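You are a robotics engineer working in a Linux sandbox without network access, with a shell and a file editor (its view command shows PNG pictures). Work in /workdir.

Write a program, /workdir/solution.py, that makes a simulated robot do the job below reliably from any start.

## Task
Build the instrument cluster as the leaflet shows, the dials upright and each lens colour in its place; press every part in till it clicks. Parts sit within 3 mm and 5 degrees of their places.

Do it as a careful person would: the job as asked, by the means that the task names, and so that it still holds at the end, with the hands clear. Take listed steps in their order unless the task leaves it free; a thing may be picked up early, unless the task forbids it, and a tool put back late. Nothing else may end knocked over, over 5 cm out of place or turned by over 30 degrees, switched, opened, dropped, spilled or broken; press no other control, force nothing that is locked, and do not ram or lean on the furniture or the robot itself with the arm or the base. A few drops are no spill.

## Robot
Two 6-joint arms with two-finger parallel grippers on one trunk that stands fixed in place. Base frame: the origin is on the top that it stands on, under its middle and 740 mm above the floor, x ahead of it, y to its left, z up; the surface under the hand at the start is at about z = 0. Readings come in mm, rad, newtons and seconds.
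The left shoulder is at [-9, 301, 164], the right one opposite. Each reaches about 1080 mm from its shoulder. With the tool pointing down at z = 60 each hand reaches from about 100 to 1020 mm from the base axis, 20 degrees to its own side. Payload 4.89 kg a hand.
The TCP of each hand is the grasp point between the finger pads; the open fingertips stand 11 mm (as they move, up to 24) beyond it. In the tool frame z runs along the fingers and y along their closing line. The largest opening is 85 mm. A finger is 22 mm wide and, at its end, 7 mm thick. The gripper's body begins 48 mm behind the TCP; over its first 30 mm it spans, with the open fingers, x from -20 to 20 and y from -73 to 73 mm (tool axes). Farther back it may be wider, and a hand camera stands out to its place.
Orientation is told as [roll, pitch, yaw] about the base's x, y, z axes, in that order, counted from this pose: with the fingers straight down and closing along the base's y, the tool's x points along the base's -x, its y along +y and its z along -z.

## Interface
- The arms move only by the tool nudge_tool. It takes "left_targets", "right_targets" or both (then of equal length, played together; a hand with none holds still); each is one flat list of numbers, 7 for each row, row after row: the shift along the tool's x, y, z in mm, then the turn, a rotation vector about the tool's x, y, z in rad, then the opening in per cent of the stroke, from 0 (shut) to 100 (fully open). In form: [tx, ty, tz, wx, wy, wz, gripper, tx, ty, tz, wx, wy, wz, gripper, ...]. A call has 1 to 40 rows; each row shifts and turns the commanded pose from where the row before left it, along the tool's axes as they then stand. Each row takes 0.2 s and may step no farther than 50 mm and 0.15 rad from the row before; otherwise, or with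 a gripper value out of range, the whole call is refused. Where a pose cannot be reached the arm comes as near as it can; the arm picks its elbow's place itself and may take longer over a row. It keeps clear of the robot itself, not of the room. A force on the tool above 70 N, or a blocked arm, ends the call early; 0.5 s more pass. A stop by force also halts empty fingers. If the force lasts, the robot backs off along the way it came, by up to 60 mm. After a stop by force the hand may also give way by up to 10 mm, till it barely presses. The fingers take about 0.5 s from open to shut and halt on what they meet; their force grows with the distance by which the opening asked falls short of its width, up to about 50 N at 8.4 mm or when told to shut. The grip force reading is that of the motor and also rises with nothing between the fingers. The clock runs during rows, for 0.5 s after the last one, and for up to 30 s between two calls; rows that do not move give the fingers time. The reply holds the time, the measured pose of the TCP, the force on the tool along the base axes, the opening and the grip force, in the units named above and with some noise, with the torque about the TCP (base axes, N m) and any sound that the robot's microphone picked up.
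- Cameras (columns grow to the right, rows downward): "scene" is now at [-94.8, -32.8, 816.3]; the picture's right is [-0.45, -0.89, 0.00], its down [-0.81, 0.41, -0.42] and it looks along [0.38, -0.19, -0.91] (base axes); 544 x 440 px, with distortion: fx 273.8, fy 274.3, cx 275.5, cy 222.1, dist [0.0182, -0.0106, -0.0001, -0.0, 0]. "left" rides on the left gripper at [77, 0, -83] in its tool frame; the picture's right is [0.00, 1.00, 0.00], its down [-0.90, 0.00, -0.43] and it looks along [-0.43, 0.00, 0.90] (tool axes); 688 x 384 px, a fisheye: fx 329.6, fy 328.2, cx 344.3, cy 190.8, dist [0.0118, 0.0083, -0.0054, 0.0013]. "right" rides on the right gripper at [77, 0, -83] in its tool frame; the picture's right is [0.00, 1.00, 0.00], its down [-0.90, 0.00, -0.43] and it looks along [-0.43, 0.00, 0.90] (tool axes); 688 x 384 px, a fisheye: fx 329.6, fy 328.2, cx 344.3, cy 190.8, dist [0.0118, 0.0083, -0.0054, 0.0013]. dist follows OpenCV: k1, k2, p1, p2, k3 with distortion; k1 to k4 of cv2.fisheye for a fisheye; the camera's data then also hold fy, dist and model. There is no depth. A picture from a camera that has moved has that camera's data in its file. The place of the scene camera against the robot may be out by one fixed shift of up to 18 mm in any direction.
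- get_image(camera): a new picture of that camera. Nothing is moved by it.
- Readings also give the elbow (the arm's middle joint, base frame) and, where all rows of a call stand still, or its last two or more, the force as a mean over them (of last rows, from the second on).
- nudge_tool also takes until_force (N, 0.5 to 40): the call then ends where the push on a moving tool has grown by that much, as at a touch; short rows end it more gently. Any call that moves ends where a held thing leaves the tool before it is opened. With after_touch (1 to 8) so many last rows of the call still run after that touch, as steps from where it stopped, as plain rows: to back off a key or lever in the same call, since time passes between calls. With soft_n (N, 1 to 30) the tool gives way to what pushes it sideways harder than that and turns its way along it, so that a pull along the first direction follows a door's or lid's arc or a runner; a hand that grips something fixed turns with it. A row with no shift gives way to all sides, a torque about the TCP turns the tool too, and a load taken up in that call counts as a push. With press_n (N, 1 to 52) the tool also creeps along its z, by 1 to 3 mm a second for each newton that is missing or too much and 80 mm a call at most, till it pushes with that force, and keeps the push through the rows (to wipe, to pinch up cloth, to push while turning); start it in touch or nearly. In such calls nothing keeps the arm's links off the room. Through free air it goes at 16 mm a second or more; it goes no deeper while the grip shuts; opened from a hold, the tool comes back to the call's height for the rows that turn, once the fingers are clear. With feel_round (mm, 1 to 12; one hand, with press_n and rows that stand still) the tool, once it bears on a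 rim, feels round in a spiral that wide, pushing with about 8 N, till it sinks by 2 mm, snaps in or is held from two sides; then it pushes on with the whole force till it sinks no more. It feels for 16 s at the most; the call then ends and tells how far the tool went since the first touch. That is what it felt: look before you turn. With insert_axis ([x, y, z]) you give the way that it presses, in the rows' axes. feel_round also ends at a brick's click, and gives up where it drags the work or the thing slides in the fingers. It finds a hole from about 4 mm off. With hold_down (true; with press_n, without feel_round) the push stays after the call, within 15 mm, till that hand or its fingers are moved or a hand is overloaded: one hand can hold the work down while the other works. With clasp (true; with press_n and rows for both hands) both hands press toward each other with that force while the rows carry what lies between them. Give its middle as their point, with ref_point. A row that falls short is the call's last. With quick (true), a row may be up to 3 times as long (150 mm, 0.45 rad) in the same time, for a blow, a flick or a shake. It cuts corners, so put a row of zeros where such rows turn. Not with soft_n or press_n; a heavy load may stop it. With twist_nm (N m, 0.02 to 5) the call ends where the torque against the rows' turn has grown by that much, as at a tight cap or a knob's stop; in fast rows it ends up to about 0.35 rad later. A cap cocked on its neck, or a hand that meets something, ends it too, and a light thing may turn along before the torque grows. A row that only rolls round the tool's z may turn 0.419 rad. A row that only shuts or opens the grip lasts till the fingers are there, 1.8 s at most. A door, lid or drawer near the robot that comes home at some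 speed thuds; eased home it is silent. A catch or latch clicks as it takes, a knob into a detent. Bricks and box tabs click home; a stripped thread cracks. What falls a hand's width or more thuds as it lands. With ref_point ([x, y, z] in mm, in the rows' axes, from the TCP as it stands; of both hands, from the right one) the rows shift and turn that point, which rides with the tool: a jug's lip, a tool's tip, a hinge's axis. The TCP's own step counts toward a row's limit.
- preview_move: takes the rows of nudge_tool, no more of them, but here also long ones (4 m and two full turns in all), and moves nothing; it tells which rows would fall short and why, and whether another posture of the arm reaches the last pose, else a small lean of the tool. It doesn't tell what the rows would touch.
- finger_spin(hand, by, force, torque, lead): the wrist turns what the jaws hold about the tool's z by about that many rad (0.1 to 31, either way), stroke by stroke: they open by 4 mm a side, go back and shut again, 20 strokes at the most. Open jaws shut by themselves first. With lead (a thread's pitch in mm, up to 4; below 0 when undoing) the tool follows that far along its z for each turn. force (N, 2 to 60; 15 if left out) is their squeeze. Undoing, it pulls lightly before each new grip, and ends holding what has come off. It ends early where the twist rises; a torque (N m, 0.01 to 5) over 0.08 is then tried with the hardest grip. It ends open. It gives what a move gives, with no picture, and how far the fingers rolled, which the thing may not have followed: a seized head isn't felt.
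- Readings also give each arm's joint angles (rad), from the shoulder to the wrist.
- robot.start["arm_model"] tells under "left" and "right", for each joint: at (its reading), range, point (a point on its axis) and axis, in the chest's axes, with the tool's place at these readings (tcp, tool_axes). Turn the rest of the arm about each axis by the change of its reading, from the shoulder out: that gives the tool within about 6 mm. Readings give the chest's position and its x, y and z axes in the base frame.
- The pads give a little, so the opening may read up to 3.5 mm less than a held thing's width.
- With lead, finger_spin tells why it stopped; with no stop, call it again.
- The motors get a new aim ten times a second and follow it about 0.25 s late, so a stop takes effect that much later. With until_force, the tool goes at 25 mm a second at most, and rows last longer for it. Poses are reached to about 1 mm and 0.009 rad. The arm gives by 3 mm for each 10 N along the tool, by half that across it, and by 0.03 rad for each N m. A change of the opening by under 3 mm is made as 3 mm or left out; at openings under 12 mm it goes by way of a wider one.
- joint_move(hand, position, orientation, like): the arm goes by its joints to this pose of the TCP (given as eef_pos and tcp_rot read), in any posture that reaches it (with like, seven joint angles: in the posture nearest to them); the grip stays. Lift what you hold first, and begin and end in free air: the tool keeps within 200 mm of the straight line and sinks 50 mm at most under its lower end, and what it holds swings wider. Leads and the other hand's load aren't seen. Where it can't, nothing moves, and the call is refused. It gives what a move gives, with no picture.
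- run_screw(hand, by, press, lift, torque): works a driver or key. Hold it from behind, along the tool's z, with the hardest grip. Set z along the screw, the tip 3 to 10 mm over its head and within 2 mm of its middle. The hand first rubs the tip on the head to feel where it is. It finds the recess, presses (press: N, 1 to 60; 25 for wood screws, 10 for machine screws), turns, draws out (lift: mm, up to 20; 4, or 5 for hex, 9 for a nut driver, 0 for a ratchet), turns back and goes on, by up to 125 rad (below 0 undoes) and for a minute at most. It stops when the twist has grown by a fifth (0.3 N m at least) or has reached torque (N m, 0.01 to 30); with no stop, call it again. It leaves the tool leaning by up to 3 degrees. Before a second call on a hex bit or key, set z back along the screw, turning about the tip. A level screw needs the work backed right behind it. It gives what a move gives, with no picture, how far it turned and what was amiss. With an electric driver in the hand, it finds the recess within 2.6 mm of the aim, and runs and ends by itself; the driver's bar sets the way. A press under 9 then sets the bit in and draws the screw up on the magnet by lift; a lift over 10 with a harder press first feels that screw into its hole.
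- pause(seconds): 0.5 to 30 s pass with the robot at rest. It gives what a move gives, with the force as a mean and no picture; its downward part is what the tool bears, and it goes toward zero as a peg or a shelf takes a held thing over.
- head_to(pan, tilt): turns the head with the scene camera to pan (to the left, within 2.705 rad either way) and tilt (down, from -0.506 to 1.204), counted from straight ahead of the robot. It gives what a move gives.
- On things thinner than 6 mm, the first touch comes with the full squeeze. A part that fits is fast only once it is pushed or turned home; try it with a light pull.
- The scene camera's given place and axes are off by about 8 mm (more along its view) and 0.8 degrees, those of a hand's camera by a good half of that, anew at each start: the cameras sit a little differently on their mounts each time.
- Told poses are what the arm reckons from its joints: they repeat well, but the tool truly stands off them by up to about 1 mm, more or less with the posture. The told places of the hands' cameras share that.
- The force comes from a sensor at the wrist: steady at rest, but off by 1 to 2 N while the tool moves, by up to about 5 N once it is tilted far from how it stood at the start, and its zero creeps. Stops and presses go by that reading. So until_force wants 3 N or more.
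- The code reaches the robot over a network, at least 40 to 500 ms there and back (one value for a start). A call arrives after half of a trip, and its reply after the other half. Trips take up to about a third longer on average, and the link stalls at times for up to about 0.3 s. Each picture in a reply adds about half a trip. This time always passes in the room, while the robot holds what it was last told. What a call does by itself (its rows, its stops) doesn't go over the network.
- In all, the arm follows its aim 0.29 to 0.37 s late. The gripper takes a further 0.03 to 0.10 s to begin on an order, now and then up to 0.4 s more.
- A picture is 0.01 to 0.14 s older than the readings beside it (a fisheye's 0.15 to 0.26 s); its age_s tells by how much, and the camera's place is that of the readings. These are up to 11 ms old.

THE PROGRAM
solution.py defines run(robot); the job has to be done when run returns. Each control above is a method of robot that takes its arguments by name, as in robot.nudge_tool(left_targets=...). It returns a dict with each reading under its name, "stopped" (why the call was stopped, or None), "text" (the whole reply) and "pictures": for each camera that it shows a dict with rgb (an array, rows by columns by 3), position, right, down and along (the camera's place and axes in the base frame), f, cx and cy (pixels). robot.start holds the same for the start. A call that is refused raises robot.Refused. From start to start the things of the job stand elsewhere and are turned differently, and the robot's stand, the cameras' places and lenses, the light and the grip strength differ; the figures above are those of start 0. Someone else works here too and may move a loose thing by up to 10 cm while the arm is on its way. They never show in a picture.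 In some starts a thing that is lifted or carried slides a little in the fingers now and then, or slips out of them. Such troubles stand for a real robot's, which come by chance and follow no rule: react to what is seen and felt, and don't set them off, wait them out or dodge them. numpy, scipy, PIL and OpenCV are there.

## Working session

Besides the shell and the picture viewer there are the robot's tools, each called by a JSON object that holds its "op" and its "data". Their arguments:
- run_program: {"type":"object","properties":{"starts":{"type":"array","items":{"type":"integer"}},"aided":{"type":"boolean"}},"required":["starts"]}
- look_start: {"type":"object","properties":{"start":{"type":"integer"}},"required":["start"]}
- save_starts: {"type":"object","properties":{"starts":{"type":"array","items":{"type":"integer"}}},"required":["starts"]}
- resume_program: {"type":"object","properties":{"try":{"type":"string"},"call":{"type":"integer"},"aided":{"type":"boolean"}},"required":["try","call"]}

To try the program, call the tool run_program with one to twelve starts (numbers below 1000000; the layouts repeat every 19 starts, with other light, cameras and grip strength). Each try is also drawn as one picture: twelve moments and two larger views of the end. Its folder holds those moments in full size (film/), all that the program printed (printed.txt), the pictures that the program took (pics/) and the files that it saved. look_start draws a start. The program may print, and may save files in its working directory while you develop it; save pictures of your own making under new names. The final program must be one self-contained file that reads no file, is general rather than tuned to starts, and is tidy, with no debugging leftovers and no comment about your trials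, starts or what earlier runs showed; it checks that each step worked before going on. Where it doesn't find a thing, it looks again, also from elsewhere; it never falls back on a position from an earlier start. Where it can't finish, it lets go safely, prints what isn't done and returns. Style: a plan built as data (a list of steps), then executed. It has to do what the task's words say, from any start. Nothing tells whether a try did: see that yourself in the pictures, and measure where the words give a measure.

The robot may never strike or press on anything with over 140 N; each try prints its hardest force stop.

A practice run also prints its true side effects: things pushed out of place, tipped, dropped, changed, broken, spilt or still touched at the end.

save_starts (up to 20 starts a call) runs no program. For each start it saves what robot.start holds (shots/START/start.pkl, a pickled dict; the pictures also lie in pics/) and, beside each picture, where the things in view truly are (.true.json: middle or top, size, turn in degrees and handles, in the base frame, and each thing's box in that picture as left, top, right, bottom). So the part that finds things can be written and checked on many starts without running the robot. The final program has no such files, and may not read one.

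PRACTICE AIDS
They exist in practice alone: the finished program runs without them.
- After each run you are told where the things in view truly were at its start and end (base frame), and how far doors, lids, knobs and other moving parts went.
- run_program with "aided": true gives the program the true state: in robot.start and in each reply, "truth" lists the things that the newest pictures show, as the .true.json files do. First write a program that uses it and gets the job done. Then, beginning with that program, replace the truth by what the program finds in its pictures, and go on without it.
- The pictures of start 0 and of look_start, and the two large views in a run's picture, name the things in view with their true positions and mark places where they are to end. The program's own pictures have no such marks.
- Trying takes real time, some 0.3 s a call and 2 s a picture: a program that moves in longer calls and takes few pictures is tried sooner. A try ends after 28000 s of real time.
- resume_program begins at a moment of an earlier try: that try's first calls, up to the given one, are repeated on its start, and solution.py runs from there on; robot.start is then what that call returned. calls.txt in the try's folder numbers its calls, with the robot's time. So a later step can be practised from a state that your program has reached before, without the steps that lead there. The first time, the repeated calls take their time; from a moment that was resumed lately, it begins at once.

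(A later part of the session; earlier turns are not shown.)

```bash
cd /workdir && cat src/e_find.py src/f_bench.py
```

```text
# ---------------------------------------------------------------------------------------------
# Finding parts in pictures
# ---------------------------------------------------------------------------------------------

@dataclass(eq=False)
class Part:
    kind: Kind
    frame: np.ndarray
    score: float = 0.0

    @property
    def place(self):
        return self.frame[:3, 3]

    @property
    def yaw(self):
        return np.arctan2(self.frame[1, 0], self.frame[0, 0])

    def distance(self, points):
        return self.kind.solid(*carry(inverse(self.frame), points).T)

    def overlaps(self, other):
        small, large = sorted((self, other), key=lambda part: part.kind.radius)
        middle = carry(inverse(large.frame), small.place)[:2]
        return cv2.pointPolygonTest(np.float32(large.kind.outline), tuple(middle), True) > -0.4 * small.kind.radius


def apart(first, second):
    """Distance between two places, seen from above."""
    return np.hypot(first[0] - second[0], first[1] - second[1])


def candidates(view, kind, middle, half, floor=0.0, least=0.3):
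    """Where the picture looks like this kind of part, within a square on the bench; best first."""
    margin = kind.radius + 12
    grid = Grid.around(middle, half + margin, kind.cell)
    channels, clear = view.flatten(grid, floor + kind.level)
    maps = [np.where(clear, shade(name, channels), 0.5).astype(np.float32) for name, _ in kind.patches]
    steps = np.arange(-int(margin / kind.cell), int(margin / kind.cell) + 1) * kind.cell
    x, y = np.meshgrid(steps, steps, indexing="ij")
    best, best_yaw = np.zeros(clear.shape), np.zeros(clear.shape)
    for yaw in np.arange(kind.turns) * 2 * np.pi / kind.turns:
        u, v = x * np.cos(yaw) + y * np.sin(yaw), y * np.cos(yaw) - x * np.sin(yaw)
        score = np.ones(clear.shape)
        for fits, (_, region) in zip(maps, kind.patches):
            kernel = region(u, v).astype(np.float32)
            score *= cv2.filter2D(fits, -1, kernel / kernel.sum())
        best_yaw[score > best] = yaw
        best = np.maximum(best, score)
    found = []
    peaks = np.argwhere((best > least) & (best == ndimage.maximum_filter(best, 5)))
    for peak in sorted(map(tuple, peaks), key=lambda index: -best[index]):
        place = np.r_[grid.place(peak), floor]
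        if np.abs(place[:2] - middle[:2]).max() <= half and all(apart(place, o.place) > 1.2 * kind.radius for o in found):
            found.append(Part(kind, pose(place, about_z(best_yaw[peak])), best[peak]))
    return found


def trace(view, part, span):
    """Seek the part's rims within span pixels of where they should show.

    Gives the rim points in the part's frame, the pixels found, the normals in the picture, and
    the number of points that were in view."""
    eye = carry(inverse(part.frame), view.place)
    rims = part.kind.rims
    points = np.vstack([rim.outline(eye) for rim in rims])
    tangents = np.vstack([rim.normals for rim in rims]) @ [[0, 1, 0], [-1, 0, 0]]
    contrasts = np.concatenate([[rim.contrast] * len(rim.places) for rim in rims])
    pixels = view.project(carry(part.frame, points))
    along = view.project(carry(part.frame, points + 0.1 * tangents)) - pixels
    along /= np.linalg.norm(along, axis=1, keepdims=True)
    normals = along @ [[0, 1], [-1, 0]]
    offsets = np.arange(-span - 2, span + 2.01, 0.25)
    lines = pixels[:, None] + offsets[:, None] * normals[:, None]
    samples = [view.sample(lines + k * along[:, None]) for k in (-1, 0, 1)]
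    channels, profiles = np.mean([sample[0] for sample in samples], 0), np.zeros(lines.shape[:2])
    for name in set(contrasts):
        profiles[contrasts == name] = shade(name, channels[contrasts == name])
    fall = -4 * ndimage.gaussian_filter1d(profiles, 2.5, axis=1, order=1)[:, 8:-8]
    peak = fall.argmax(1)
    in_view = samples[1][1].all(1)
    good = in_view & (peak > 0) & (peak < fall.shape[1] - 1) & (fall.max(1) > 0.025)
    before, top, after = (fall[good, peak[good] + k] for k in (-1, 0, 1))
    offset = offsets[8 + peak[good]] + 0.125 * (before - after) / np.minimum(before - 2 * top + after, -1e-9)
    return points[good], pixels[good] + offset[:, None] * normals[good], normals[good], in_view.sum()


def refine(part, views, spans=(5, 3, 2), calibrate=False):
    """Fit the part's place and turn to its rims; with calibrate also its height and the camera's mount.

    Gives the share of the rim in view that lies where it should."""
    camera, share = views[0].camera, 0.0
    for span in spans:
        traces = [trace(view, part, span) for view in views]
        if sum(len(points) for points, *_ in traces) < 10:
            return 0.0
        frame, mount = part.frame, camera.mount

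        def misses(x):
            """The unknowns: blur's swelling of the outline, x, y and turn; then height and mount."""
            part.frame = pose(frame[:3, 3] + [x[1], x[2], x[4] if calibrate else 0.0],
                              frame[:3, :3] @ about_z(x[3] / 50 if part.kind.turns > 1 else 0.0))
            if calibrate:
                camera.mount = mount + x[5:] * [1, 1, 1, 0.005, 0.005, 0.005]
            return np.concatenate([((view.project(carry(part.frame, points)) - pixels) * normals).sum(1) + 0.3 * x[0]
                                   for view, (points, pixels, normals, _) in zip(views, traces)] + [0.3 * x[:1], 0.03 * x[1:]])

        solved = least_squares(misses, np.zeros(11 if calibrate else 4), loss="soft_l1" if span > 3 else "cauchy",
                               f_scale=0.6, max_nfev=15)
        share = (np.abs(misses(solved.x)[:-len(solved.x)]) < 1.2).sum() / sum(found[3] for found in traces)
    return share


def needle(view, dial):
    """The heading of the red needle on a dial's face, and how clearly it stands out."""
    rays = circle(360)[:, None] * np.linspace(0.2, 0.7, 14)[:, None] * dial.kind.radius
    channels, clear = view.sample(view.project(np.dstack([rays, np.full(rays.shape[:2], 26.0)]) + dial.place))
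    redness = channels @ [0, -0.5, -1]
    redness = ndimage.gaussian_filter1d(((redness - np.median(redness)) * clear).mean(1), 1.5, mode="wrap")
    near = redness.argmax() + np.arange(-12, 13)
    weights = np.maximum(redness[near % 360] - 0.4 * redness.max(), 1e-9)
    return np.radians(near @ weights / weights.sum()), redness.max()


def recognise(view, kind, middle, half, floor):
    """The parts of a kind that lie on the bench within a square, exactly placed; best first."""
    parts = []
    steeply_seen = [part for part in candidates(view, kind, middle, half, floor)
                    if apart(part.place, view.place) < 1.25 * (view.place[2] - floor)]
    for part in steeply_seen[:8]:
        first_span = max(5, round(1700 / np.linalg.norm(part.place - view.place)))
        part.score = (part.score * refine(part, [view], (first_span, 4, 3, 2))) ** kind.strictness
        around, clear = view.sample(view.project(part.place + (circle(48) * (kind.radius + 10)) @ np.eye(2, 3))[None])
        on_bench = shade("bench", around[clear]).sum() > 0.3 * clear.sum()
        if kind.needle:
            angle, redness = needle(view, part)
            part.frame = pose(part.place, about_z(angle - kind.needle))
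            part.score *= ramp(redness, 0.02, 0.05)
        if on_bench and part.score > 0.4:
            parts.append(part)
    return sorted(parts, key=lambda part: -part.score)


def is_gone(view, part):
    """Whether the picture shows bare bench where the part was."""
    u, v = np.mgrid[-1:1:21j, -1:1:21j] * part.kind.radius
    inside = part.kind.patches[0][1](u, v)
    points = np.column_stack([u[inside], v[inside], np.full(inside.sum(), part.kind.level)])
    channels, clear = view.sample(view.project(carry(part.frame, points))[None])
    return clear.mean() > 0.5 and shade("bench", channels[clear]).mean() > 0.85


# ---------------------------------------------------------------------------------------------
# What is on the bench, and how much room it leaves
# ---------------------------------------------------------------------------------------------

MAP = Grid((-120, -860), (780, 300), 5.0)
LEAFLET_SLOPE = 1.6
SURE = 0.6


class Bench:
    """Fixed things (housing, rack, parts put in), loose parts, and the rest as nameless clutter.

    Hints are doubtful sightings: worth a closer look if no sure one is left, but no obstacles."""

    def __init__(self):
        self.floor, self.fixed, self.loose, self.hints = 0.0, [], [], []
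        self.heights = self.clutter = None

    def notice(self, views, middle=None, half=300.0):
        """Bring the loose parts up to date round a place, or else under each picture's camera; give those seen."""
        views = [view.without(self.fixed[0]) for view in views]
        seen = [(part.score - apart(part.place, view.place) / 1500, part)
                for view, kind in itertools.product(views, LOOSE_KINDS)
                for part in recognise(view, kind, view.place + [40, 0, 0] if middle is None else middle, half, self.floor)]
        old = [(part.score - 0.1, part) for part in self.loose + self.hints
               if not any(new.kind is part.kind and new.score > SURE and new.overlaps(part) for _, new in seen)]
        kept = []
        for _, part in sorted(seen + old, key=lambda pair: -pair[0] - (pair[1].score > SURE)):
            if not any(part.overlaps(other) for other in self.fixed + kept) and not any(is_gone(view, part) for view in views):
                kept.append(part)
        self.loose, self.hints = [part for part in kept if part.score > SURE], [part for part in kept if part.score <= SURE]
        if self.clutter is not None:
            self.heap_up(self.heights * ~self.shadow([0, 0, 1e6]))
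        return [part for _, part in seen if part in self.loose]

    def best(self, kind):
        return max((part for part in self.loose + self.hints if part.kind is kind), key=lambda part: part.score, default=None)

    def forget(self, part):
        self.loose, self.hints = ([other for other in parts if other is not part] for parts in (self.loose, self.hints))

    def shadow(self, eye):
        """Mask of the map's cells that known things hide from an eye."""
        mask = np.zeros(MAP.points().shape[:2], np.uint8)
        for part in self.fixed + self.loose:
            rays = carry(part.frame, part.kind.shape[:, :3]) - eye
            cells = MAP.index(eye + rays * (self.floor - eye[2]) / rays[:, 2:])
            cv2.fillConvexPoly(mask, cv2.convexHull(np.int32(cells[:, ::-1])), 1)
        return ndimage.binary_dilation(mask, iterations=2)

    def map_clutter(self, views):
        """Whatever is neither bench nor known is taken for a heap; wide paper at the back for a leaflet."""
        bare = strange = paper = np.zeros(MAP.points().shape[:2], bool)
        for view in views:
            channels, clear = view.flatten(MAP, self.floor)
            unknown = clear & ~self.shadow(view.place)
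            bare = bare | clear & (shade("bench", channels) > 0.5)
            strange, paper = strange | unknown, paper | unknown & (shade("grey", channels) > 0.5)
        strange = ndimage.binary_opening(strange & ~bare, np.ones((2, 2)))
        heaps = np.minimum(strange * 10 + 1.6 * ndimage.distance_transform_edt(strange, MAP.cell), 60)
        behind = MAP.points()[..., 0] > self.fixed[0].place[0] + 100
        leaflets = np.maximum.accumulate(ndimage.binary_opening(paper & strange & behind, np.ones((2, 12))), 0)
        self.heap_up(np.clip(LEAFLET_SLOPE * MAP.cell * np.cumsum(leaflets, 0), heaps, 290))

    def heap_up(self, heights):
        if not np.array_equal(heights, self.heights):
            solid = heights[..., None] > np.arange(0, 400, MAP.cell)
            self.heights, self.clutter = heights, ndimage.distance_transform_edt(~solid, MAP.cell) - MAP.cell / 2

    def distance(self, points):
        """How far each point is from the nearest thing, exact up to some 60 mm."""
        cells = (points - [*MAP.low, self.floor]) / MAP.cell
        result = ndimage.map_coordinates(self.clutter, cells.T, order=1, mode="nearest")
        for part in self.fixed + self.loose:
            near = np.linalg.norm(points - part.place, axis=1) < part.kind.radius + 70
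            if near.any():
                result[near] = np.minimum(result[near], part.distance(points[near]))
        return result

    def room(self, shape):
        """The least room round a set of balls. Fingertips may come near the bench; large balls keep a margin."""
        radii = shape[:, 3] + 0.6 * np.clip(shape[:, 3] - 5, 0, 12)
        return (np.minimum(self.distance(shape[:, :3]), shape[:, 2] - self.floor + 4.5) - radii).min()
```

```bash
cd /workdir && cat src/g_plan.py src/h_work.py
```

```text
# ---------------------------------------------------------------------------------------------
# The plan, as the leaflet shows it, and the choice of grips and ways
# ---------------------------------------------------------------------------------------------

@dataclass(eq=False)
class Step:
    """One part to put in: its place in the housing's frame, the height of its underside, and the push."""
    kind: Kind
    where: str
    place: tuple
    height: float
    push: float
    keyed: bool = False
    hover: float = 15.0


LENS_ROW = [ORANGE_LENS, GREEN_LENS, BLUE_LENS, RED_LENS, ORANGE_LENS]
PLAN = [
    *(Step(BULB, f"socket {n + 1}", SOCKETS[n], 20.0, 42) for n in (4, 3, 2, 1, 0)),
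    Step(SPEEDOMETER, "the left well", LEFT_WELL, 15.5, 48, keyed=True),
    Step(FUEL_GAUGE, "the right well", RIGHT_WELL, 15.5, 48, keyed=True),
    Step(COVER, "the housing", (0, 0), 21.5, 48, keyed=True, hover=30),
    Step(LARGE_BEZEL, "the left window", LEFT_WELL, 43.5, 45),
    Step(SMALL_BEZEL, "the right window", RIGHT_WELL, 43.5, 45),
    *(Step(kind, f"hole {n + 1}", SOCKETS[n], 42.5, 35) for n, kind in enumerate(LENS_ROW)),
]
AMPLE_ROOM = 5.0


@dataclass(eq=False)
class Stance:
    """A grip on a part: the tool's pose, the fingers' opening, their room and the arm's own freedom."""
    part: Part
    grip: Grip
    tool: np.ndarray
    opening: float
    room: float
    freedom: float
    score: float


def look_pose(tool):
    """From where the camera sees a part that is to be taken at this pose."""
    return shifted(tool, 45 * UP - 25 * tool[:3, 2])


def load_shape(kind, grip):
    return placed(inverse(grip.hold), kind.shape)


class Planner:
    def __init__(self, linkage, bench):
        self.linkage, self.bench = linkage, bench

    def stance(self, part, grip, gapes):
        """Rate a grip on a part, with the best of the openings; None if the arm cannot stand so."""
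        tool, shape = part.frame @ grip.hold, gripper_shape(grip.width + gapes[-1])
        freedom = min(self.linkage.room(tool, shape), 30)
        if freedom > 0:
            freedom = min(freedom, self.linkage.room(shifted(tool, 45 * UP), shape))
        if freedom <= 0 or self.bench.room(self.linkage.links(tool)[1]) < 3:
            return None
        room, gape = max((min(self.bench.room(placed(tool, gripper_shape(grip.width + gape))), gape / 2, AMPLE_ROOM), gape)
                         for gape in gapes)
        score = room + freedom / 10 - 3 * abs(grip.lean) - 2 * grip.edge - 0.1 * abs(self.linkage.posture(tool)[5])
        return Stance(part, grip, tool, grip.width + gape, room, freedom, score)

    def ranked(self, pairs, gapes):
        stances = (self.stance(part, grip, gapes) for part, grip in pairs)
        return sorted((stance for stance in stances if stance and stance.room > -0.5), key=lambda stance: -stance.score)

    def picks(self, part, fits):
        return self.ranked([(part, grip) for grip in part.kind.grips if grip.fits == fits], (5, 8, 14))

    def seats(self, step, grip):
        """The stances in which a part, held so, is home; best first."""
        frames = [self.bench.fixed[0].frame @ pose([*step.place, step.height], about_z(yaw)) @ step.kind.upright
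                  for yaw in ([0.0] if step.keyed else ANY_YAW)]
        return self.ranked([(Part(step.kind, frame), grip) for frame in frames], (4, 7, 11))

    def takes(self, step, part):
        """Stances to take a part in: first those that serve to put it in, unless they are cramped."""
        def serves(stance):
            return any(seat.room > 0.3 and seat.freedom > 10 for seat in self.seats(step, stance.grip))

        direct = self.picks(part, True)
        yield from filter(serves, (stance for stance in direct if stance.room >= 2.4))
        cramped = [stance for stance in direct if stance.room < 2.4]
        for stance in sorted(cramped + self.picks(part, False), key=lambda stance: -stance.score - stance.grip.fits):
            if not stance.grip.fits or serves(stance):
                yield stance

    def rests(self, kind, grip, near):
        """Stances to lay a held part down in, where it can be taken again with a grip that fits."""
        spots = Grid((140, -600), (460, 100), 20.0).points(self.bench.floor).reshape(-1, 3)
        free = self.bench.distance(spots + 3 * UP) - min(kind.radius, 55)
        reach = np.linalg.norm((spots - self.linkage.shoulder)[:, :2], axis=1)
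        cost = 0.15 * np.maximum(340 - reach, 0) + 0.03 * np.linalg.norm(spots - near, axis=1) - np.minimum(free, 45)
        for index in (index for index in np.argsort(cost) if free[index] > 6):
            parts = [Part(kind, pose(spots[index], about_z(yaw)), 1.0) for yaw in ANY_YAW[::2]]
            parts = [part for part in parts if self.bench.distance(carry(part.frame, kind.shape[:, :3])).min() > 6]
            for stance in self.ranked([(part, grip) for part in parts], (4, 7, 11)):
                again = (self.stance(stance.part, other, (14,)) for other in kind.grips if other.fits)
                if stance.room > 3 and any(other and other.room > 4 and other.freedom > 25 for other in again):
                    yield stance

    def ways(self, start, goal, shape):
        """Ways up, across and down to the goal that keep clear of everything; the lowest first."""
        def raised(tool, height):
            ends = placed(tool, shape)
            return shifted(tool, max(0.0, self.bench.floor + height - (ends[:, 2] - ends[:, 3]).min()) * UP)

        def stretched(tool):
            return self.linkage.tool(np.maximum(self.linkage.posture(tool), [-np.inf, 300] + [-np.inf] * 4))

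        def clear(tool):
            return (self.bench.room(np.vstack([placed(tool, shape), self.linkage.links(tool)[1]])) > 8
                    and self.linkage.room(tool, shape) > 0)

        for roundabout, height in itertools.product((False, True), (40, 60, 80, 120, 180)):
            first, last = raised(start, height), raised(goal, height)
            corners = [first, stretched(first), stretched(last), last] if roundabout else [first, last]
            way = [first] + [tool for ends in zip(corners, corners[1:]) for tool in self.linkage.swing(*ends)]
            if all(map(clear, way)):
                yield [first, *way, last, goal]


# ---------------------------------------------------------------------------------------------
# Doing the work
# ---------------------------------------------------------------------------------------------

CAMERA_PLACE, CAMERA_AXIS = np.array([77.0, 0.0, -83.0]), np.array([-0.43, 0.0, 0.903])
SURVEY = [(420, -480), (420, -250), (420, -20), (240, 0), (120, -10), (90, -200), (240, -250), (240, -480), (130, -570)]
HOUSING_LOOKS = [(0, 0.1, 230), (0, 0.45, 180), (0.8, 0.6, 210), (1.57, 0, 190), (1.2, 0.3, 200),
                 (0, -0.15, 200), (-0.8, 0.6, 210), (-1.57, 0, 190), (-1.2, 0.3, 200)]
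TRIES = 4


def aimed(camera_place, axes):
    return pose(camera_place - axes @ CAMERA_PLACE, axes)


class Assembler:
    def __init__(self, robot):
        self.robot, self.hand, self.linkage = robot, Hand(robot, "right"), Linkage(robot.start)
        self.camera, self.bench = Camera(), Bench()
        self.planner = Planner(self.linkage, self.bench)
        self.kind = self.grip = None

    # Moving and looking

    def shape(self):
        if self.grip:
            return np.vstack([gripper_shape(self.grip.width), load_shape(self.kind, self.grip)])
        return gripper_shape(self.hand.opening)

    def move(self, *goals, **options):
        if not self.hand.move(*goals, **options):
            raise Trouble(self.hand.stopped)

    def go(self, goal, then=()):
        """Move to the goal, if there is a way and the poses after it can be reached too."""
        if not self.grip and self.bench.room(placed(goal, self.shape())) < 3:
            return False
        for way in itertools.islice(self.planner.ways(self.hand.aim, goal, self.shape()), 3):
            if self.hand.can_go([*way, *then]):
                self.move(*way, rest=1)
                return True
        return False

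    def look(self):
        self.move(self.hand.aim)
        tool = self.hand.pose
        shape = np.vstack([*self.linkage.links(tool), HEAD_POST, placed(tool, gripper_shape(round(self.hand.width)))])
        return View(self.robot.get_image(camera="right")["pictures"]["right"], tool, self.camera, shape)

    def survey(self, offset=(0, 0)):
        """Pictures of the whole bench from above."""
        self.move(shifted(self.hand.aim, max(0, 130 - self.hand.aim[2, 3]) * UP), opening=STROKE)
        views = []
        for place in SURVEY:
            way = self.linkage.swing(self.hand.aim, aimed(np.r_[np.add(place, offset), 330], attitude(0, 0.25)))
            if self.hand.can_go(way):
                self.move(*way, rest=1)
                views.append(self.look())
        return views

    def prepare(self):
        """Get the other arm out of the way, find the housing, calibrate the camera on it and map the bench."""
        other = Hand(self.robot, "left")
        other.move(shifted(other.pose, max(0, 330 - other.pose[2, 3]) * UP), pose([400, 400, 330], attitude(0)))
        views = self.survey()
        housing = self.find(HOUSING, views, np.array([320.0, -280.0]), 200)
        self.bench.fixed = [housing]
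        refine(housing, views, (8, 5))
        self.bench.map_clutter(views)
        close = []
        for yaw, lean, distance in HOUSING_LOOKS:
            axes = attitude(yaw, lean)
            if self.go(aimed(housing.place + 15 * UP - distance * axes @ CAMERA_AXIS, axes)):
                close.append(self.look())
        if refine(housing, views + close, (14, 9, 5, 3, 2, 2), calibrate=True) < 0.4:
            raise Trouble("the housing does not look as it should")
        self.bench.floor = housing.place[2]
        self.bench.fixed.append(self.find(RACK, views, housing.place - [110, 0, 0], 80))
        refine(self.bench.fixed[1], views)
        self.bench.notice(views)
        self.bench.map_clutter(views + close)

    def find(self, kind, views, middle, half):
        nearest = sorted(views, key=lambda view: apart(view.place, middle))[:4]
        found = [part for view in nearest for part in candidates(view, kind, middle, half, self.bench.floor, 0.2)]
        if not found:
            raise Trouble(f"the {kind.name} is not to be seen")
        return max(found, key=lambda part: part.score)

    # Taking a part

    def seek(self, kind):
        for offset in ((0, 0), (30, 50), (-20, -40)):
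            if self.bench.best(kind):
                break
            self.bench.notice(self.survey(offset))
        if not self.bench.best(kind):
            raise Trouble("it is not to be seen")
        return self.bench.best(kind)

    def approach(self, step):
        """Come over a part and look at it until the grip chosen still suits what the picture shows."""
        part = self.seek(step.kind)
        for _ in range(TRIES):
            self.hand.opening = 70.0
            for stance in itertools.islice(self.planner.takes(step, part), 25):
                if self.go(look_pose(stance.tool), then=[shifted(stance.tool, 40 * UP), stance.tool]):
                    break
            else:
                raise Trouble("the hand cannot get at it")
            seen = [new for new in self.bench.notice([self.look()], part.place, 110) if new.kind is step.kind]
            if not any(new.overlaps(part) for new in seen):
                self.bench.forget(part)
                part = min(seen, key=lambda new: apart(new.place, part.place)) if seen else self.seek(step.kind)
                continue
            part = next(new for new in seen if new.overlaps(part))
            now = self.planner.stance(part, stance.grip, (5, 8, 14))
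            if now and now.room > min(stance.room - 1, 2) and np.linalg.norm(turn_between(now.tool, stance.tool)) < 0.3:
                return now
        raise Trouble("it is never where it was seen")

    def take(self, step):
        stance = self.approach(step)
        part, grip = stance.part, stance.grip
        above = shifted(stance.tool, (part.kind.height + 8) * UP)
        self.move(shifted(stance.tool, 45 * UP), opening=stance.opening)
        self.move(above, rest=1)
        self.hand.settle(above, inverse(grip.hold)[:3, 3])
        self.hand.move(shifted(self.hand.aim, (stance.tool[2, 3] - self.hand.pose[2, 3]) * UP), step=5, until_force=6)
        if self.hand.pose[2, 3] > stance.tool[2, 3] + 2:
            raise Trouble("the fingers came down on something")
        self.move(self.hand.aim, opening=0, rest=1)
        width = self.hand.width
        if abs(width - grip.width) > 2.5:
            self.move(self.hand.aim, opening=stance.opening, rest=1)
            raise Trouble(f"the fingers closed to {width:.0f} mm instead of {grip.width:.0f}")
        inside = inverse(self.hand.pose) @ part.frame
        inside[1, 3] = inverse(grip.hold)[1, 3]
        self.kind, self.grip = part.kind, Grip(inverse(inside), grip.width, grip.lean, grip.fits)
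        self.bench.forget(part)

    # Putting it down or in

    def lower(self, stances, hover):
        """Carry the held part over the first of the stances that can be reached, and lower it till it touches."""
        for stance in itertools.islice(stances, 12):
            above = shifted(stance.tool, hover * UP)
            if self.go(above, then=[stance.tool]):
                self.hand.settle(above, inverse(self.grip.hold)[:3, 3])
                self.hand.move(shifted(self.hand.aim, -(hover + 2) * UP), step=3, until_force=5)
                return stance
        raise Trouble("the hand cannot bring it there")

    def release(self, stance):
        self.move(self.hand.aim, opening=stance.opening, rest=1)
        self.kind = self.grip = None
        self.move(shifted(self.hand.aim, 25 * UP), step=10)

    def lay_down(self):
        stance = self.lower(self.planner.rests(self.kind, self.grip, self.hand.aim[:3, 3]), 10)
        self.release(stance)
        self.bench.loose.append(stance.part)

    def put_in(self, step):
        clicks = self.hand.clicks
        stance = self.lower(self.planner.seats(step, self.grip), step.hover)
        down = [float(x) for x in self.hand.aim[:3, :3].T @ -UP]
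        self.hand.move(self.hand.aim, rest=9, press_n=step.push, feel_round=4, insert_axis=down)
        if self.hand.clicks == clicks:
            self.hand.move(self.hand.aim, rest=9, press_n=step.push, insert_axis=down)
        self.hand.move(self.hand.pose, step=3)
        if self.hand.clicks == clicks:
            raise Trouble("it did not click")
        self.release(stance)
        self.bench.fixed.append(stance.part)

    def recover(self):
        """Rise clear; lay down what is still held."""
        if self.grip and self.hand.width < self.grip.width - 5:
            self.kind = self.grip = None
        self.hand.move(shifted(self.hand.aim, 30 * UP), step=10)
        if self.grip:
            self.lay_down()

    def carry_out(self, step):
        for _ in range(TRIES):
            try:
                self.take(step)
                if self.grip.fits:
                    return self.put_in(step)
                self.lay_down()
            except Trouble as trouble:
                print(f"{step.kind.name}: {trouble}")
                self.recover()
        raise Trouble("it would not go in")


def run(robot):
    assembler = Assembler(robot)
    assembler.prepare()
    for step in PLAN:
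        assembler.carry_out(step)
```

```bash
cd /workdir && cat dev/t_log.py dev/build.sh dev/lg.sh dev/resume.sh dev/d1.py dev/data.py; ls runs | tail -20
```

```text
import pickle, time, re
DEV = dict(pics=True); RESUME = None
def run(robot):
    log = open('log.txt', 'w'); rec = []; states = {}; state = dict(n=0, clock=0, truth=None)
    def L(*a): print('%4d %5.0f' % (state['n'], state['clock']), *a, file=log, flush=True)
    class R:
        start = robot.start; Refused = robot.Refused
        def __getattr__(s, name):
            def f(**k):
                r = getattr(robot, name)(**k); state['n'] += 1; state['clock'] = r.get('clock', state['clock'])
                if name == 'get_image':
                    state['truth'] = r.get('truth'); h = A.hand
                    rec.append(dict(n=state['n'], tool=h.pose, pic=r['pictures'][k['camera']], truth=r.get('truth'), width=h.width, tag=state.pop('tag', 'look'),
                                    kind=A.kind and A.kind.name, hold=A.grip and A.grip.hold, mount=A.camera.mount))
                elif name == 'nudge_tool':
                    snd = re.findall(r'heard[^\n]*', r['text']); opt = {x: y for x, y in k.items() if 'targets' not in x and x != 'insert_axis'}
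                    if r['stopped'] or snd or 'press_n' in opt:
                        L('   ', opt, np.round(r['right_eef_pos'], 1), 'F', np.round(r['right_wrist_force']), 'w', r['right_grip_width'], snd, (r['stopped'] or '')[:150])
                elif name == 'preview_move' and 'every row is in reach' not in r['text']:
                    L('    preview:', r['text'][:130].replace('\n', ' '))
                return r
            return f
    if RESUME:
        R.start = dict(RESUME['start'], **robot.start); state['n'] = RESUME['n']
    A = Assembler(R())
    def peek(tag, kind, frame):
        if not state['truth'] or not DEV['pics']: return
        state['tag'] = tag; A.robot.get_image(camera='right'); t = state['truth']; t = t['things'] if isinstance(t, dict) else t
        h = 6 if kind is BULB else kind.height / 2; c = carry(frame, [0, 0, h]); t = [x for x in t or [] if kind.name in x['name']]
        if t:
            x = min(t, key=lambda x: np.linalg.norm(np.array(x['centre']) - c))
            L('   ', tag, 'truth-belief', np.round(np.array(x['centre']) - c, 1), 'z', x['foot_top_z'], 'yaw', x['yaw'], 'bel', round(np.degrees(np.arctan2(frame[1, 0], frame[0, 0]))), 'w', A.hand.width)
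    def wrap_(name, after=None, before=None):
        f = getattr(A, name)
        def g(*a, **k):
            if before: before(*a)
            r = f(*a, **k)
            if after: after(r, *a)
            return r
        setattr(A, name, g)
    D = lambda u: 'at %s az%d lean%.2f w%d fit%d edge%d room%.1f free%d' % (u.part.place.round(1), np.degrees(np.arctan2(u.tool[1, 1], u.tool[0, 1])) - 90, u.grip.lean, u.grip.width, u.grip.fits, u.grip.edge, u.room, u.freedom)
    held = lambda: A.hand.pose @ inverse(A.grip.hold)
    def save(st):
        L('STEP', st.kind.name, st.where); b = A.bench; ser = lambda ps: [(p.kind.name, p.frame, p.score) for p in ps]
        states[state['n']] = dict(step=PLAN.index(st), cam=(A.camera.mount, A.camera.tints), floor=b.floor, fixed=ser(b.fixed), loose=ser(b.loose), hints=ser(b.hints), heights=b.heights.astype('f2'), aim=A.hand.aim, opening=A.hand.opening, shoulder=A.linkage.shoulder)
    wrap_('carry_out', before=save)
    wrap_('approach', lambda r, *a: L('  take', D(r), 'score %.2f' % r.part.score))
    wrap_('take', lambda r, *a: peek('gripped', A.kind, held()))
    wrap_('lower', lambda r, *a: (L('  lowered', D(r), 'miss', (held()[:3, 3] - r.part.place).round(1)), peek('lowered', A.kind, held())))
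    wrap_('release', lambda r, u: peek('released', u.part.kind, u.part.frame), lambda u: L('  release miss', (held()[:3, 3] - u.part.place).round(1), 'F', A.hand.force.round()))
    wrap_('recover', before=lambda: L('  RECOVER'))
    wrap_('survey', before=lambda *a: L('  SURVEY'))
    try: main(A)
    finally:
        pickle.dump(rec, open('rec.pkl', 'wb')); pickle.dump(states, open('states.pkl', 'wb')); print('calls', state['n'], 'clock', state['clock'], 'cpu', round(time.process_time()))
def restore(A):
    S = RESUME; K = {k.name: k for k in LOOSE_KINDS + [HOUSING, RACK]}; b = A.bench; de = lambda ps: [Part(K[n], f, s) for n, f, s in ps]
    A.camera.mount, A.camera.tints = S['cam']; b.floor = S['floor']; b.fixed, b.loose, b.hints = de(S['fixed']), de(S['loose']), de(S['hints'])
    b.heap_up(S['heights'].astype(float)); A.hand.aim, A.hand.opening, A.linkage.shoulder = S['aim'], S['opening'], S['shoulder']
    return S['step']
def main(A):
    first = restore(A) if RESUME else A.prepare() or 0
    for step in PLAN[first:DEV.get('last')]: A.carry_out(step)
#!/bin/bash
cd /workdir
cat src/*.py > dev/prog.py
if [ -n "$1" ]; then cat dev/prog.py "$@" > solution.py; else cp dev/prog.py solution.py; fi
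python3 -m py_compile solution.py && wc -l solution.py
#!/bin/bash
# lg.sh RUN : condensed log
for d in /workdir/runs/$1*; do echo "== $d"; sed -e 's/stopped in row [0-9]* (right hand): //; s/the force on the tool changed.*/TOUCH/; s/it sank and bears.*/SANK/; s/truth-belief/t-b/; s/   */ /g; s/; the commanded.*//' $d/log.txt | awk '/preview:/{n++; if(n>2) next} !/preview:/{if(n>2) print "   ("n" previews)"; n=0} {print}' | cut -c1-200; done
#!/bin/bash
# resume.sh RUN CALL [LASTSTEP] [extra file]
cd /workdir; python3 - "$@" <<'P'
import sys,glob,pickle,base64,zlib
d=sorted(glob.glob('runs/'+sys.argv[1]+'*'))[-1]; S=pickle.load(open(d+'/states.pkl','rb'))[int(sys.argv[2])]; S['n']=int(sys.argv[2])
st=pickle.load(open('shots/0/start.pkl','rb')); S['start']={k:st[k] for k in ('arm_model','chest position','chest axes')}
open('/tmp/res.py','w').write("import base64,zlib\nRESUME=pickle.loads(zlib.decompress(base64.b64decode(%r)))\n"%base64.b64encode(zlib.compress(pickle.dumps(S)))+("DEV['last']=%s\n"%sys.argv[3] if len(sys.argv)>3 else ''))
P
dev/build.sh dev/t_log.py /tmp/res.py $4
"""dry run of the planner on true layouts"""
from data import *
import time
from multiprocessing import Pool
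cv2.setNumThreads(1)
def world(s):
    f=f'/tmp/w{s}.pkl'
    if not os.path.exists(f):
        V,tr,b=prep(s); pickle.dump((tr,b.floor,[p.frame for p in b.fixed]),open(f,'wb'))
    tr,floor,F=pickle.load(open(f,'rb')); b=Bench(); b.floor=floor; b.fixed=[Part(HOUSING,F[0]),Part(RACK,F[1])]
    b.loose=[true_part(t) for t in tr if kind_of(t['name'])]
    for p in b.loose: p.frame[2,3]=floor; p.score=1
    b.heap_up(pickle.load(open(f'/tmp/bench{s}.pkl','rb'))[1]*~b.shadow([0,0,1e6])); return b
def one(s):
    b=world(s); pl=Planner(LK,b); at=aimed(np.r_[300,-250,330.],attitude(0,.25)); out=[]; t0=time.time()
    def go(goal,shape):
        return next(pl.ways(at,goal,shape),None) is not None
    for st in PLAN:
        parts=[p for p in b.loose if p.kind is st.kind]; part=parts[0]; tag=st.kind.name[:3]
        for k in range(3):
            for t in itertools.islice(pl.takes(st,part),25):
                lp=look_pose(t.tool)
                if b.room(placed(lp,gripper_shape(70.)))>=3 and go(lp,gripper_shape(70.)): break
            else: tag+='!NOTAKE%s'%part.place[:2].round().astype(int).tolist(); b.forget(part); break
            b.forget(part); at=t.tool; sh=np.vstack([gripper_shape(t.grip.width),load_shape(st.kind,t.grip)])
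            tag+=('F' if not t.grip.fits else '')+('(r%.1f)'%t.room if t.room<2 else '')
            for u in itertools.islice(pl.seats(st,t.grip) if t.grip.fits else pl.rests(st.kind,t.grip,at[:3,3]),12):
                if go(shifted(u.tool,13*UP),sh): break
            else: tag+='!NOPUT'; break
            at=shifted(u.tool,25*UP)
            if t.grip.fits: b.fixed.append(u.part); tag+='(s%.1f)'%u.room if u.room<1.5 else ''; break
            part=u.part; b.loose.append(part)
        out.append(tag)
    print(s,int(time.time()-t0),' '.join(out),flush=True)
if __name__=='__main__': Pool(2).map(one,list(map(int,sys.argv[1:])),1)
import glob,pickle,json,os,sys
from prog import *
from tools import save,grid as tile
START=pickle.load(open('/workdir/shots/0/start.pkl','rb')); LK=Linkage(START)
def survey_runs(): return {int(f.split('start')[1].split('/')[0]):f for f in sorted(glob.glob('/workdir/runs/01[345]_*/survey.pkl'))}
def mkview(T,p,mount,w=85):
    return View(p,T,mount,np.vstack([*LK.links(T),HEAD_POST,placed(T,gripper_shape(w))]))
def survey(s):
    o=pickle.load(open(survey_runs()[s],'rb')); m=Camera(); V=[mkview(T,p,m) for T,p,_ in o]; tr={}
    for _,_,t in o:
        t=t['things'] if isinstance(t,dict) else t
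        for x in t: tr[(x['name'],tuple(x['centre']))]=x
    return V,list(tr.values())
def u8(a): return np.clip(a,0,255).astype(np.uint8)
def up(a): return np.ascontiguousarray(a[::-1,::-1])
def close(s,run='016'):
    o=pickle.load(open(f'/workdir/runs/{run}_start{s}/close.pkl','rb')); m=Camera(); tr={}
    for _,_,t,_ in o:
        t=t['things'] if isinstance(t,dict) else t
        for x in t: tr[(x['name'],tuple(x['centre']))]=x
    return [(mkview(T,p,m),tag,T) for T,p,_,tag in o],list(tr.values())
KINDS={k.name:k for k in (BULB,SPEEDOMETER,FUEL_GAUGE,LARGE_BEZEL,SMALL_BEZEL,ORANGE_LENS,GREEN_LENS,BLUE_LENS,RED_LENS,COVER)}
def kind_of(n): return KINDS.get(n.replace('warning ','').replace('cluster ',''))
def true_part(t):
    k=kind_of(t['name']); cen=np.array(t['centre'],float); a=np.radians(t['yaw']+90)
    if k.needle: cen-=2*heading(a)
    if k is COVER: cen-=heading(a)
    if k is BULB: a-=np.pi/2
    return Part(k,pose([cen[0],cen[1],t['foot_top_z'][0]],about_z(a)))
def vis(v,mode='cool'):
    c=v.channels
    if mode=='cool': return u8(np.dstack([128+c[...,1]*200]*3))
    l=c[...,0]+4.75; d=c[...,1]-0.42; g=c[...,2]+0.05; r=np.stack([-d/2-g/3,2*g/3,d/2-g/3],-1); e=np.exp(r); return u8(e/e.mean(-1,keepdims=True)*np.exp(l)[...,None]-6)
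def overlay(v,p,size=300,span=4,mode='cool',mag=1.25):
    pts=np.vstack([r.outline(carry(inverse(p.frame),v.place)) for r in p.kind.rims]); px=v.project(carry(p.frame,pts))
    c=(px.max(0)+px.min(0))/2; h=(px.max(0)-px.min(0)).max()/2*mag
    g=np.stack(np.meshgrid(np.linspace(-h,h,size),np.linspace(-h,h,size)),-1)+c
    im=cv2.remap(vis(v,mode),g.astype('f4'),None,cv2.INTER_CUBIC); f=lambda q:tuple(int(x) for x in ((q-c+h)/(2*h)*(size-1)).round())
    for q in px: cv2.circle(im,f(q),1,(255,0,0),-1)
    for q in trace(v,p,span)[1]: cv2.circle(im,f(q),1,(0,255,0),-1)
    return up(im)
def calibrated(s):
    V,tr=close(s); H=candidates(V[3][0],HOUSING,np.array([330,-250.]),60)[0]
    refine(H,[v for v,tag,_ in V if tag=='survey'],(6,4)); sh=refine(H,[v for v,tag,_ in V if tag in('survey','housing')],(14,9,5,3,2,2),True)
    return V,tr,H,sh
def prep_file(s):
    return sorted(glob.glob(f'/workdir/runs/*_start{s}/prep.pkl'))[-1]
def prep(s):
    """views (calibrated), truth, housing"""
    o=pickle.load(open(prep_file(s),'rb')); m=Camera(); V=[mkview(x[0],x[1],m,round(x[3])) for x in o]; tr={}
    for x in o:
        t=x[2]; t=t['things'] if isinstance(t,dict) else t
        for y in t or []: tr[(y['name'],tuple(y['centre']))]=y
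    a=Assembler.__new__(Assembler); a.bench=Bench(); f=f'/tmp/cal{s}.pkl'
    if os.path.exists(f): m.mount,F,RF=pickle.load(open(f,'rb'))
    else:
        H=a.find(HOUSING,V[:9],np.array([320.,-280]),200); refine(H,V[:9],(8,5)); refine(H,V,(14,9,5,3,2,2),True); F=H.frame; a.bench.floor=F[2,3]
        R=a.find(RACK,V[:9],H.place-[110,0,0],80); refine(R,V[:9]); RF=R.frame; pickle.dump((m.mount,F,RF),open(f,'wb'))
    a.bench.floor=F[2,3]; a.bench.fixed=[Part(HOUSING,F),Part(RACK,RF)]
    return V,list(tr.values()),a.bench
def rec(run):
    d=sorted(glob.glob('/workdir/runs/'+run+'*'))[-1]; return pickle.load(open(d+'/rec.pkl','rb'))
def rviews(R):
    m=Camera(); V=[mkview(r['tool'],r['pic'],m,round(r['width'])) for r in R]; m.mount=R[-1]['mount']; return V
def things(r):
    t=r['truth']; return (t['things'] if isinstance(t,dict) else t) or []
def sheet(ims,n):
    ims=list(ims); ims+=[ims[0]*0]*(-len(ims)%n); cv2.imwrite('/workdir/pics/a.png',np.vstack([np.hstack(ims[i:i+n]) for i in range(0,len(ims),n)])[...,::-1])
def bench_of(run,n):
    d=sorted(glob.glob('/workdir/runs/'+run+'*'))[-1]; S=pickle.load(open(d+'/states.pkl','rb'))[n]; K={k.name:k for k in LOOSE_KINDS+[HOUSING,RACK]}; b=Bench(); de=lambda ps:[Part(K[n],f,s) for n,f,s in ps]
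    b.floor=S['floor']; b.fixed,b.loose,b.hints=de(S['fixed']),de(S['loose']),de(S['hints']); b.heap_up(S['heights'].astype(float)); return b,S
018_start45
018_start46
018_start47
019_start48
019_start49
019_start50
019_start51
019_start52
019_start53
019_start54
019_start55
019_start56
020_start60
021_start61
021_start62
022_start60
022_start61
023_start60
024_start60
025_start60
```

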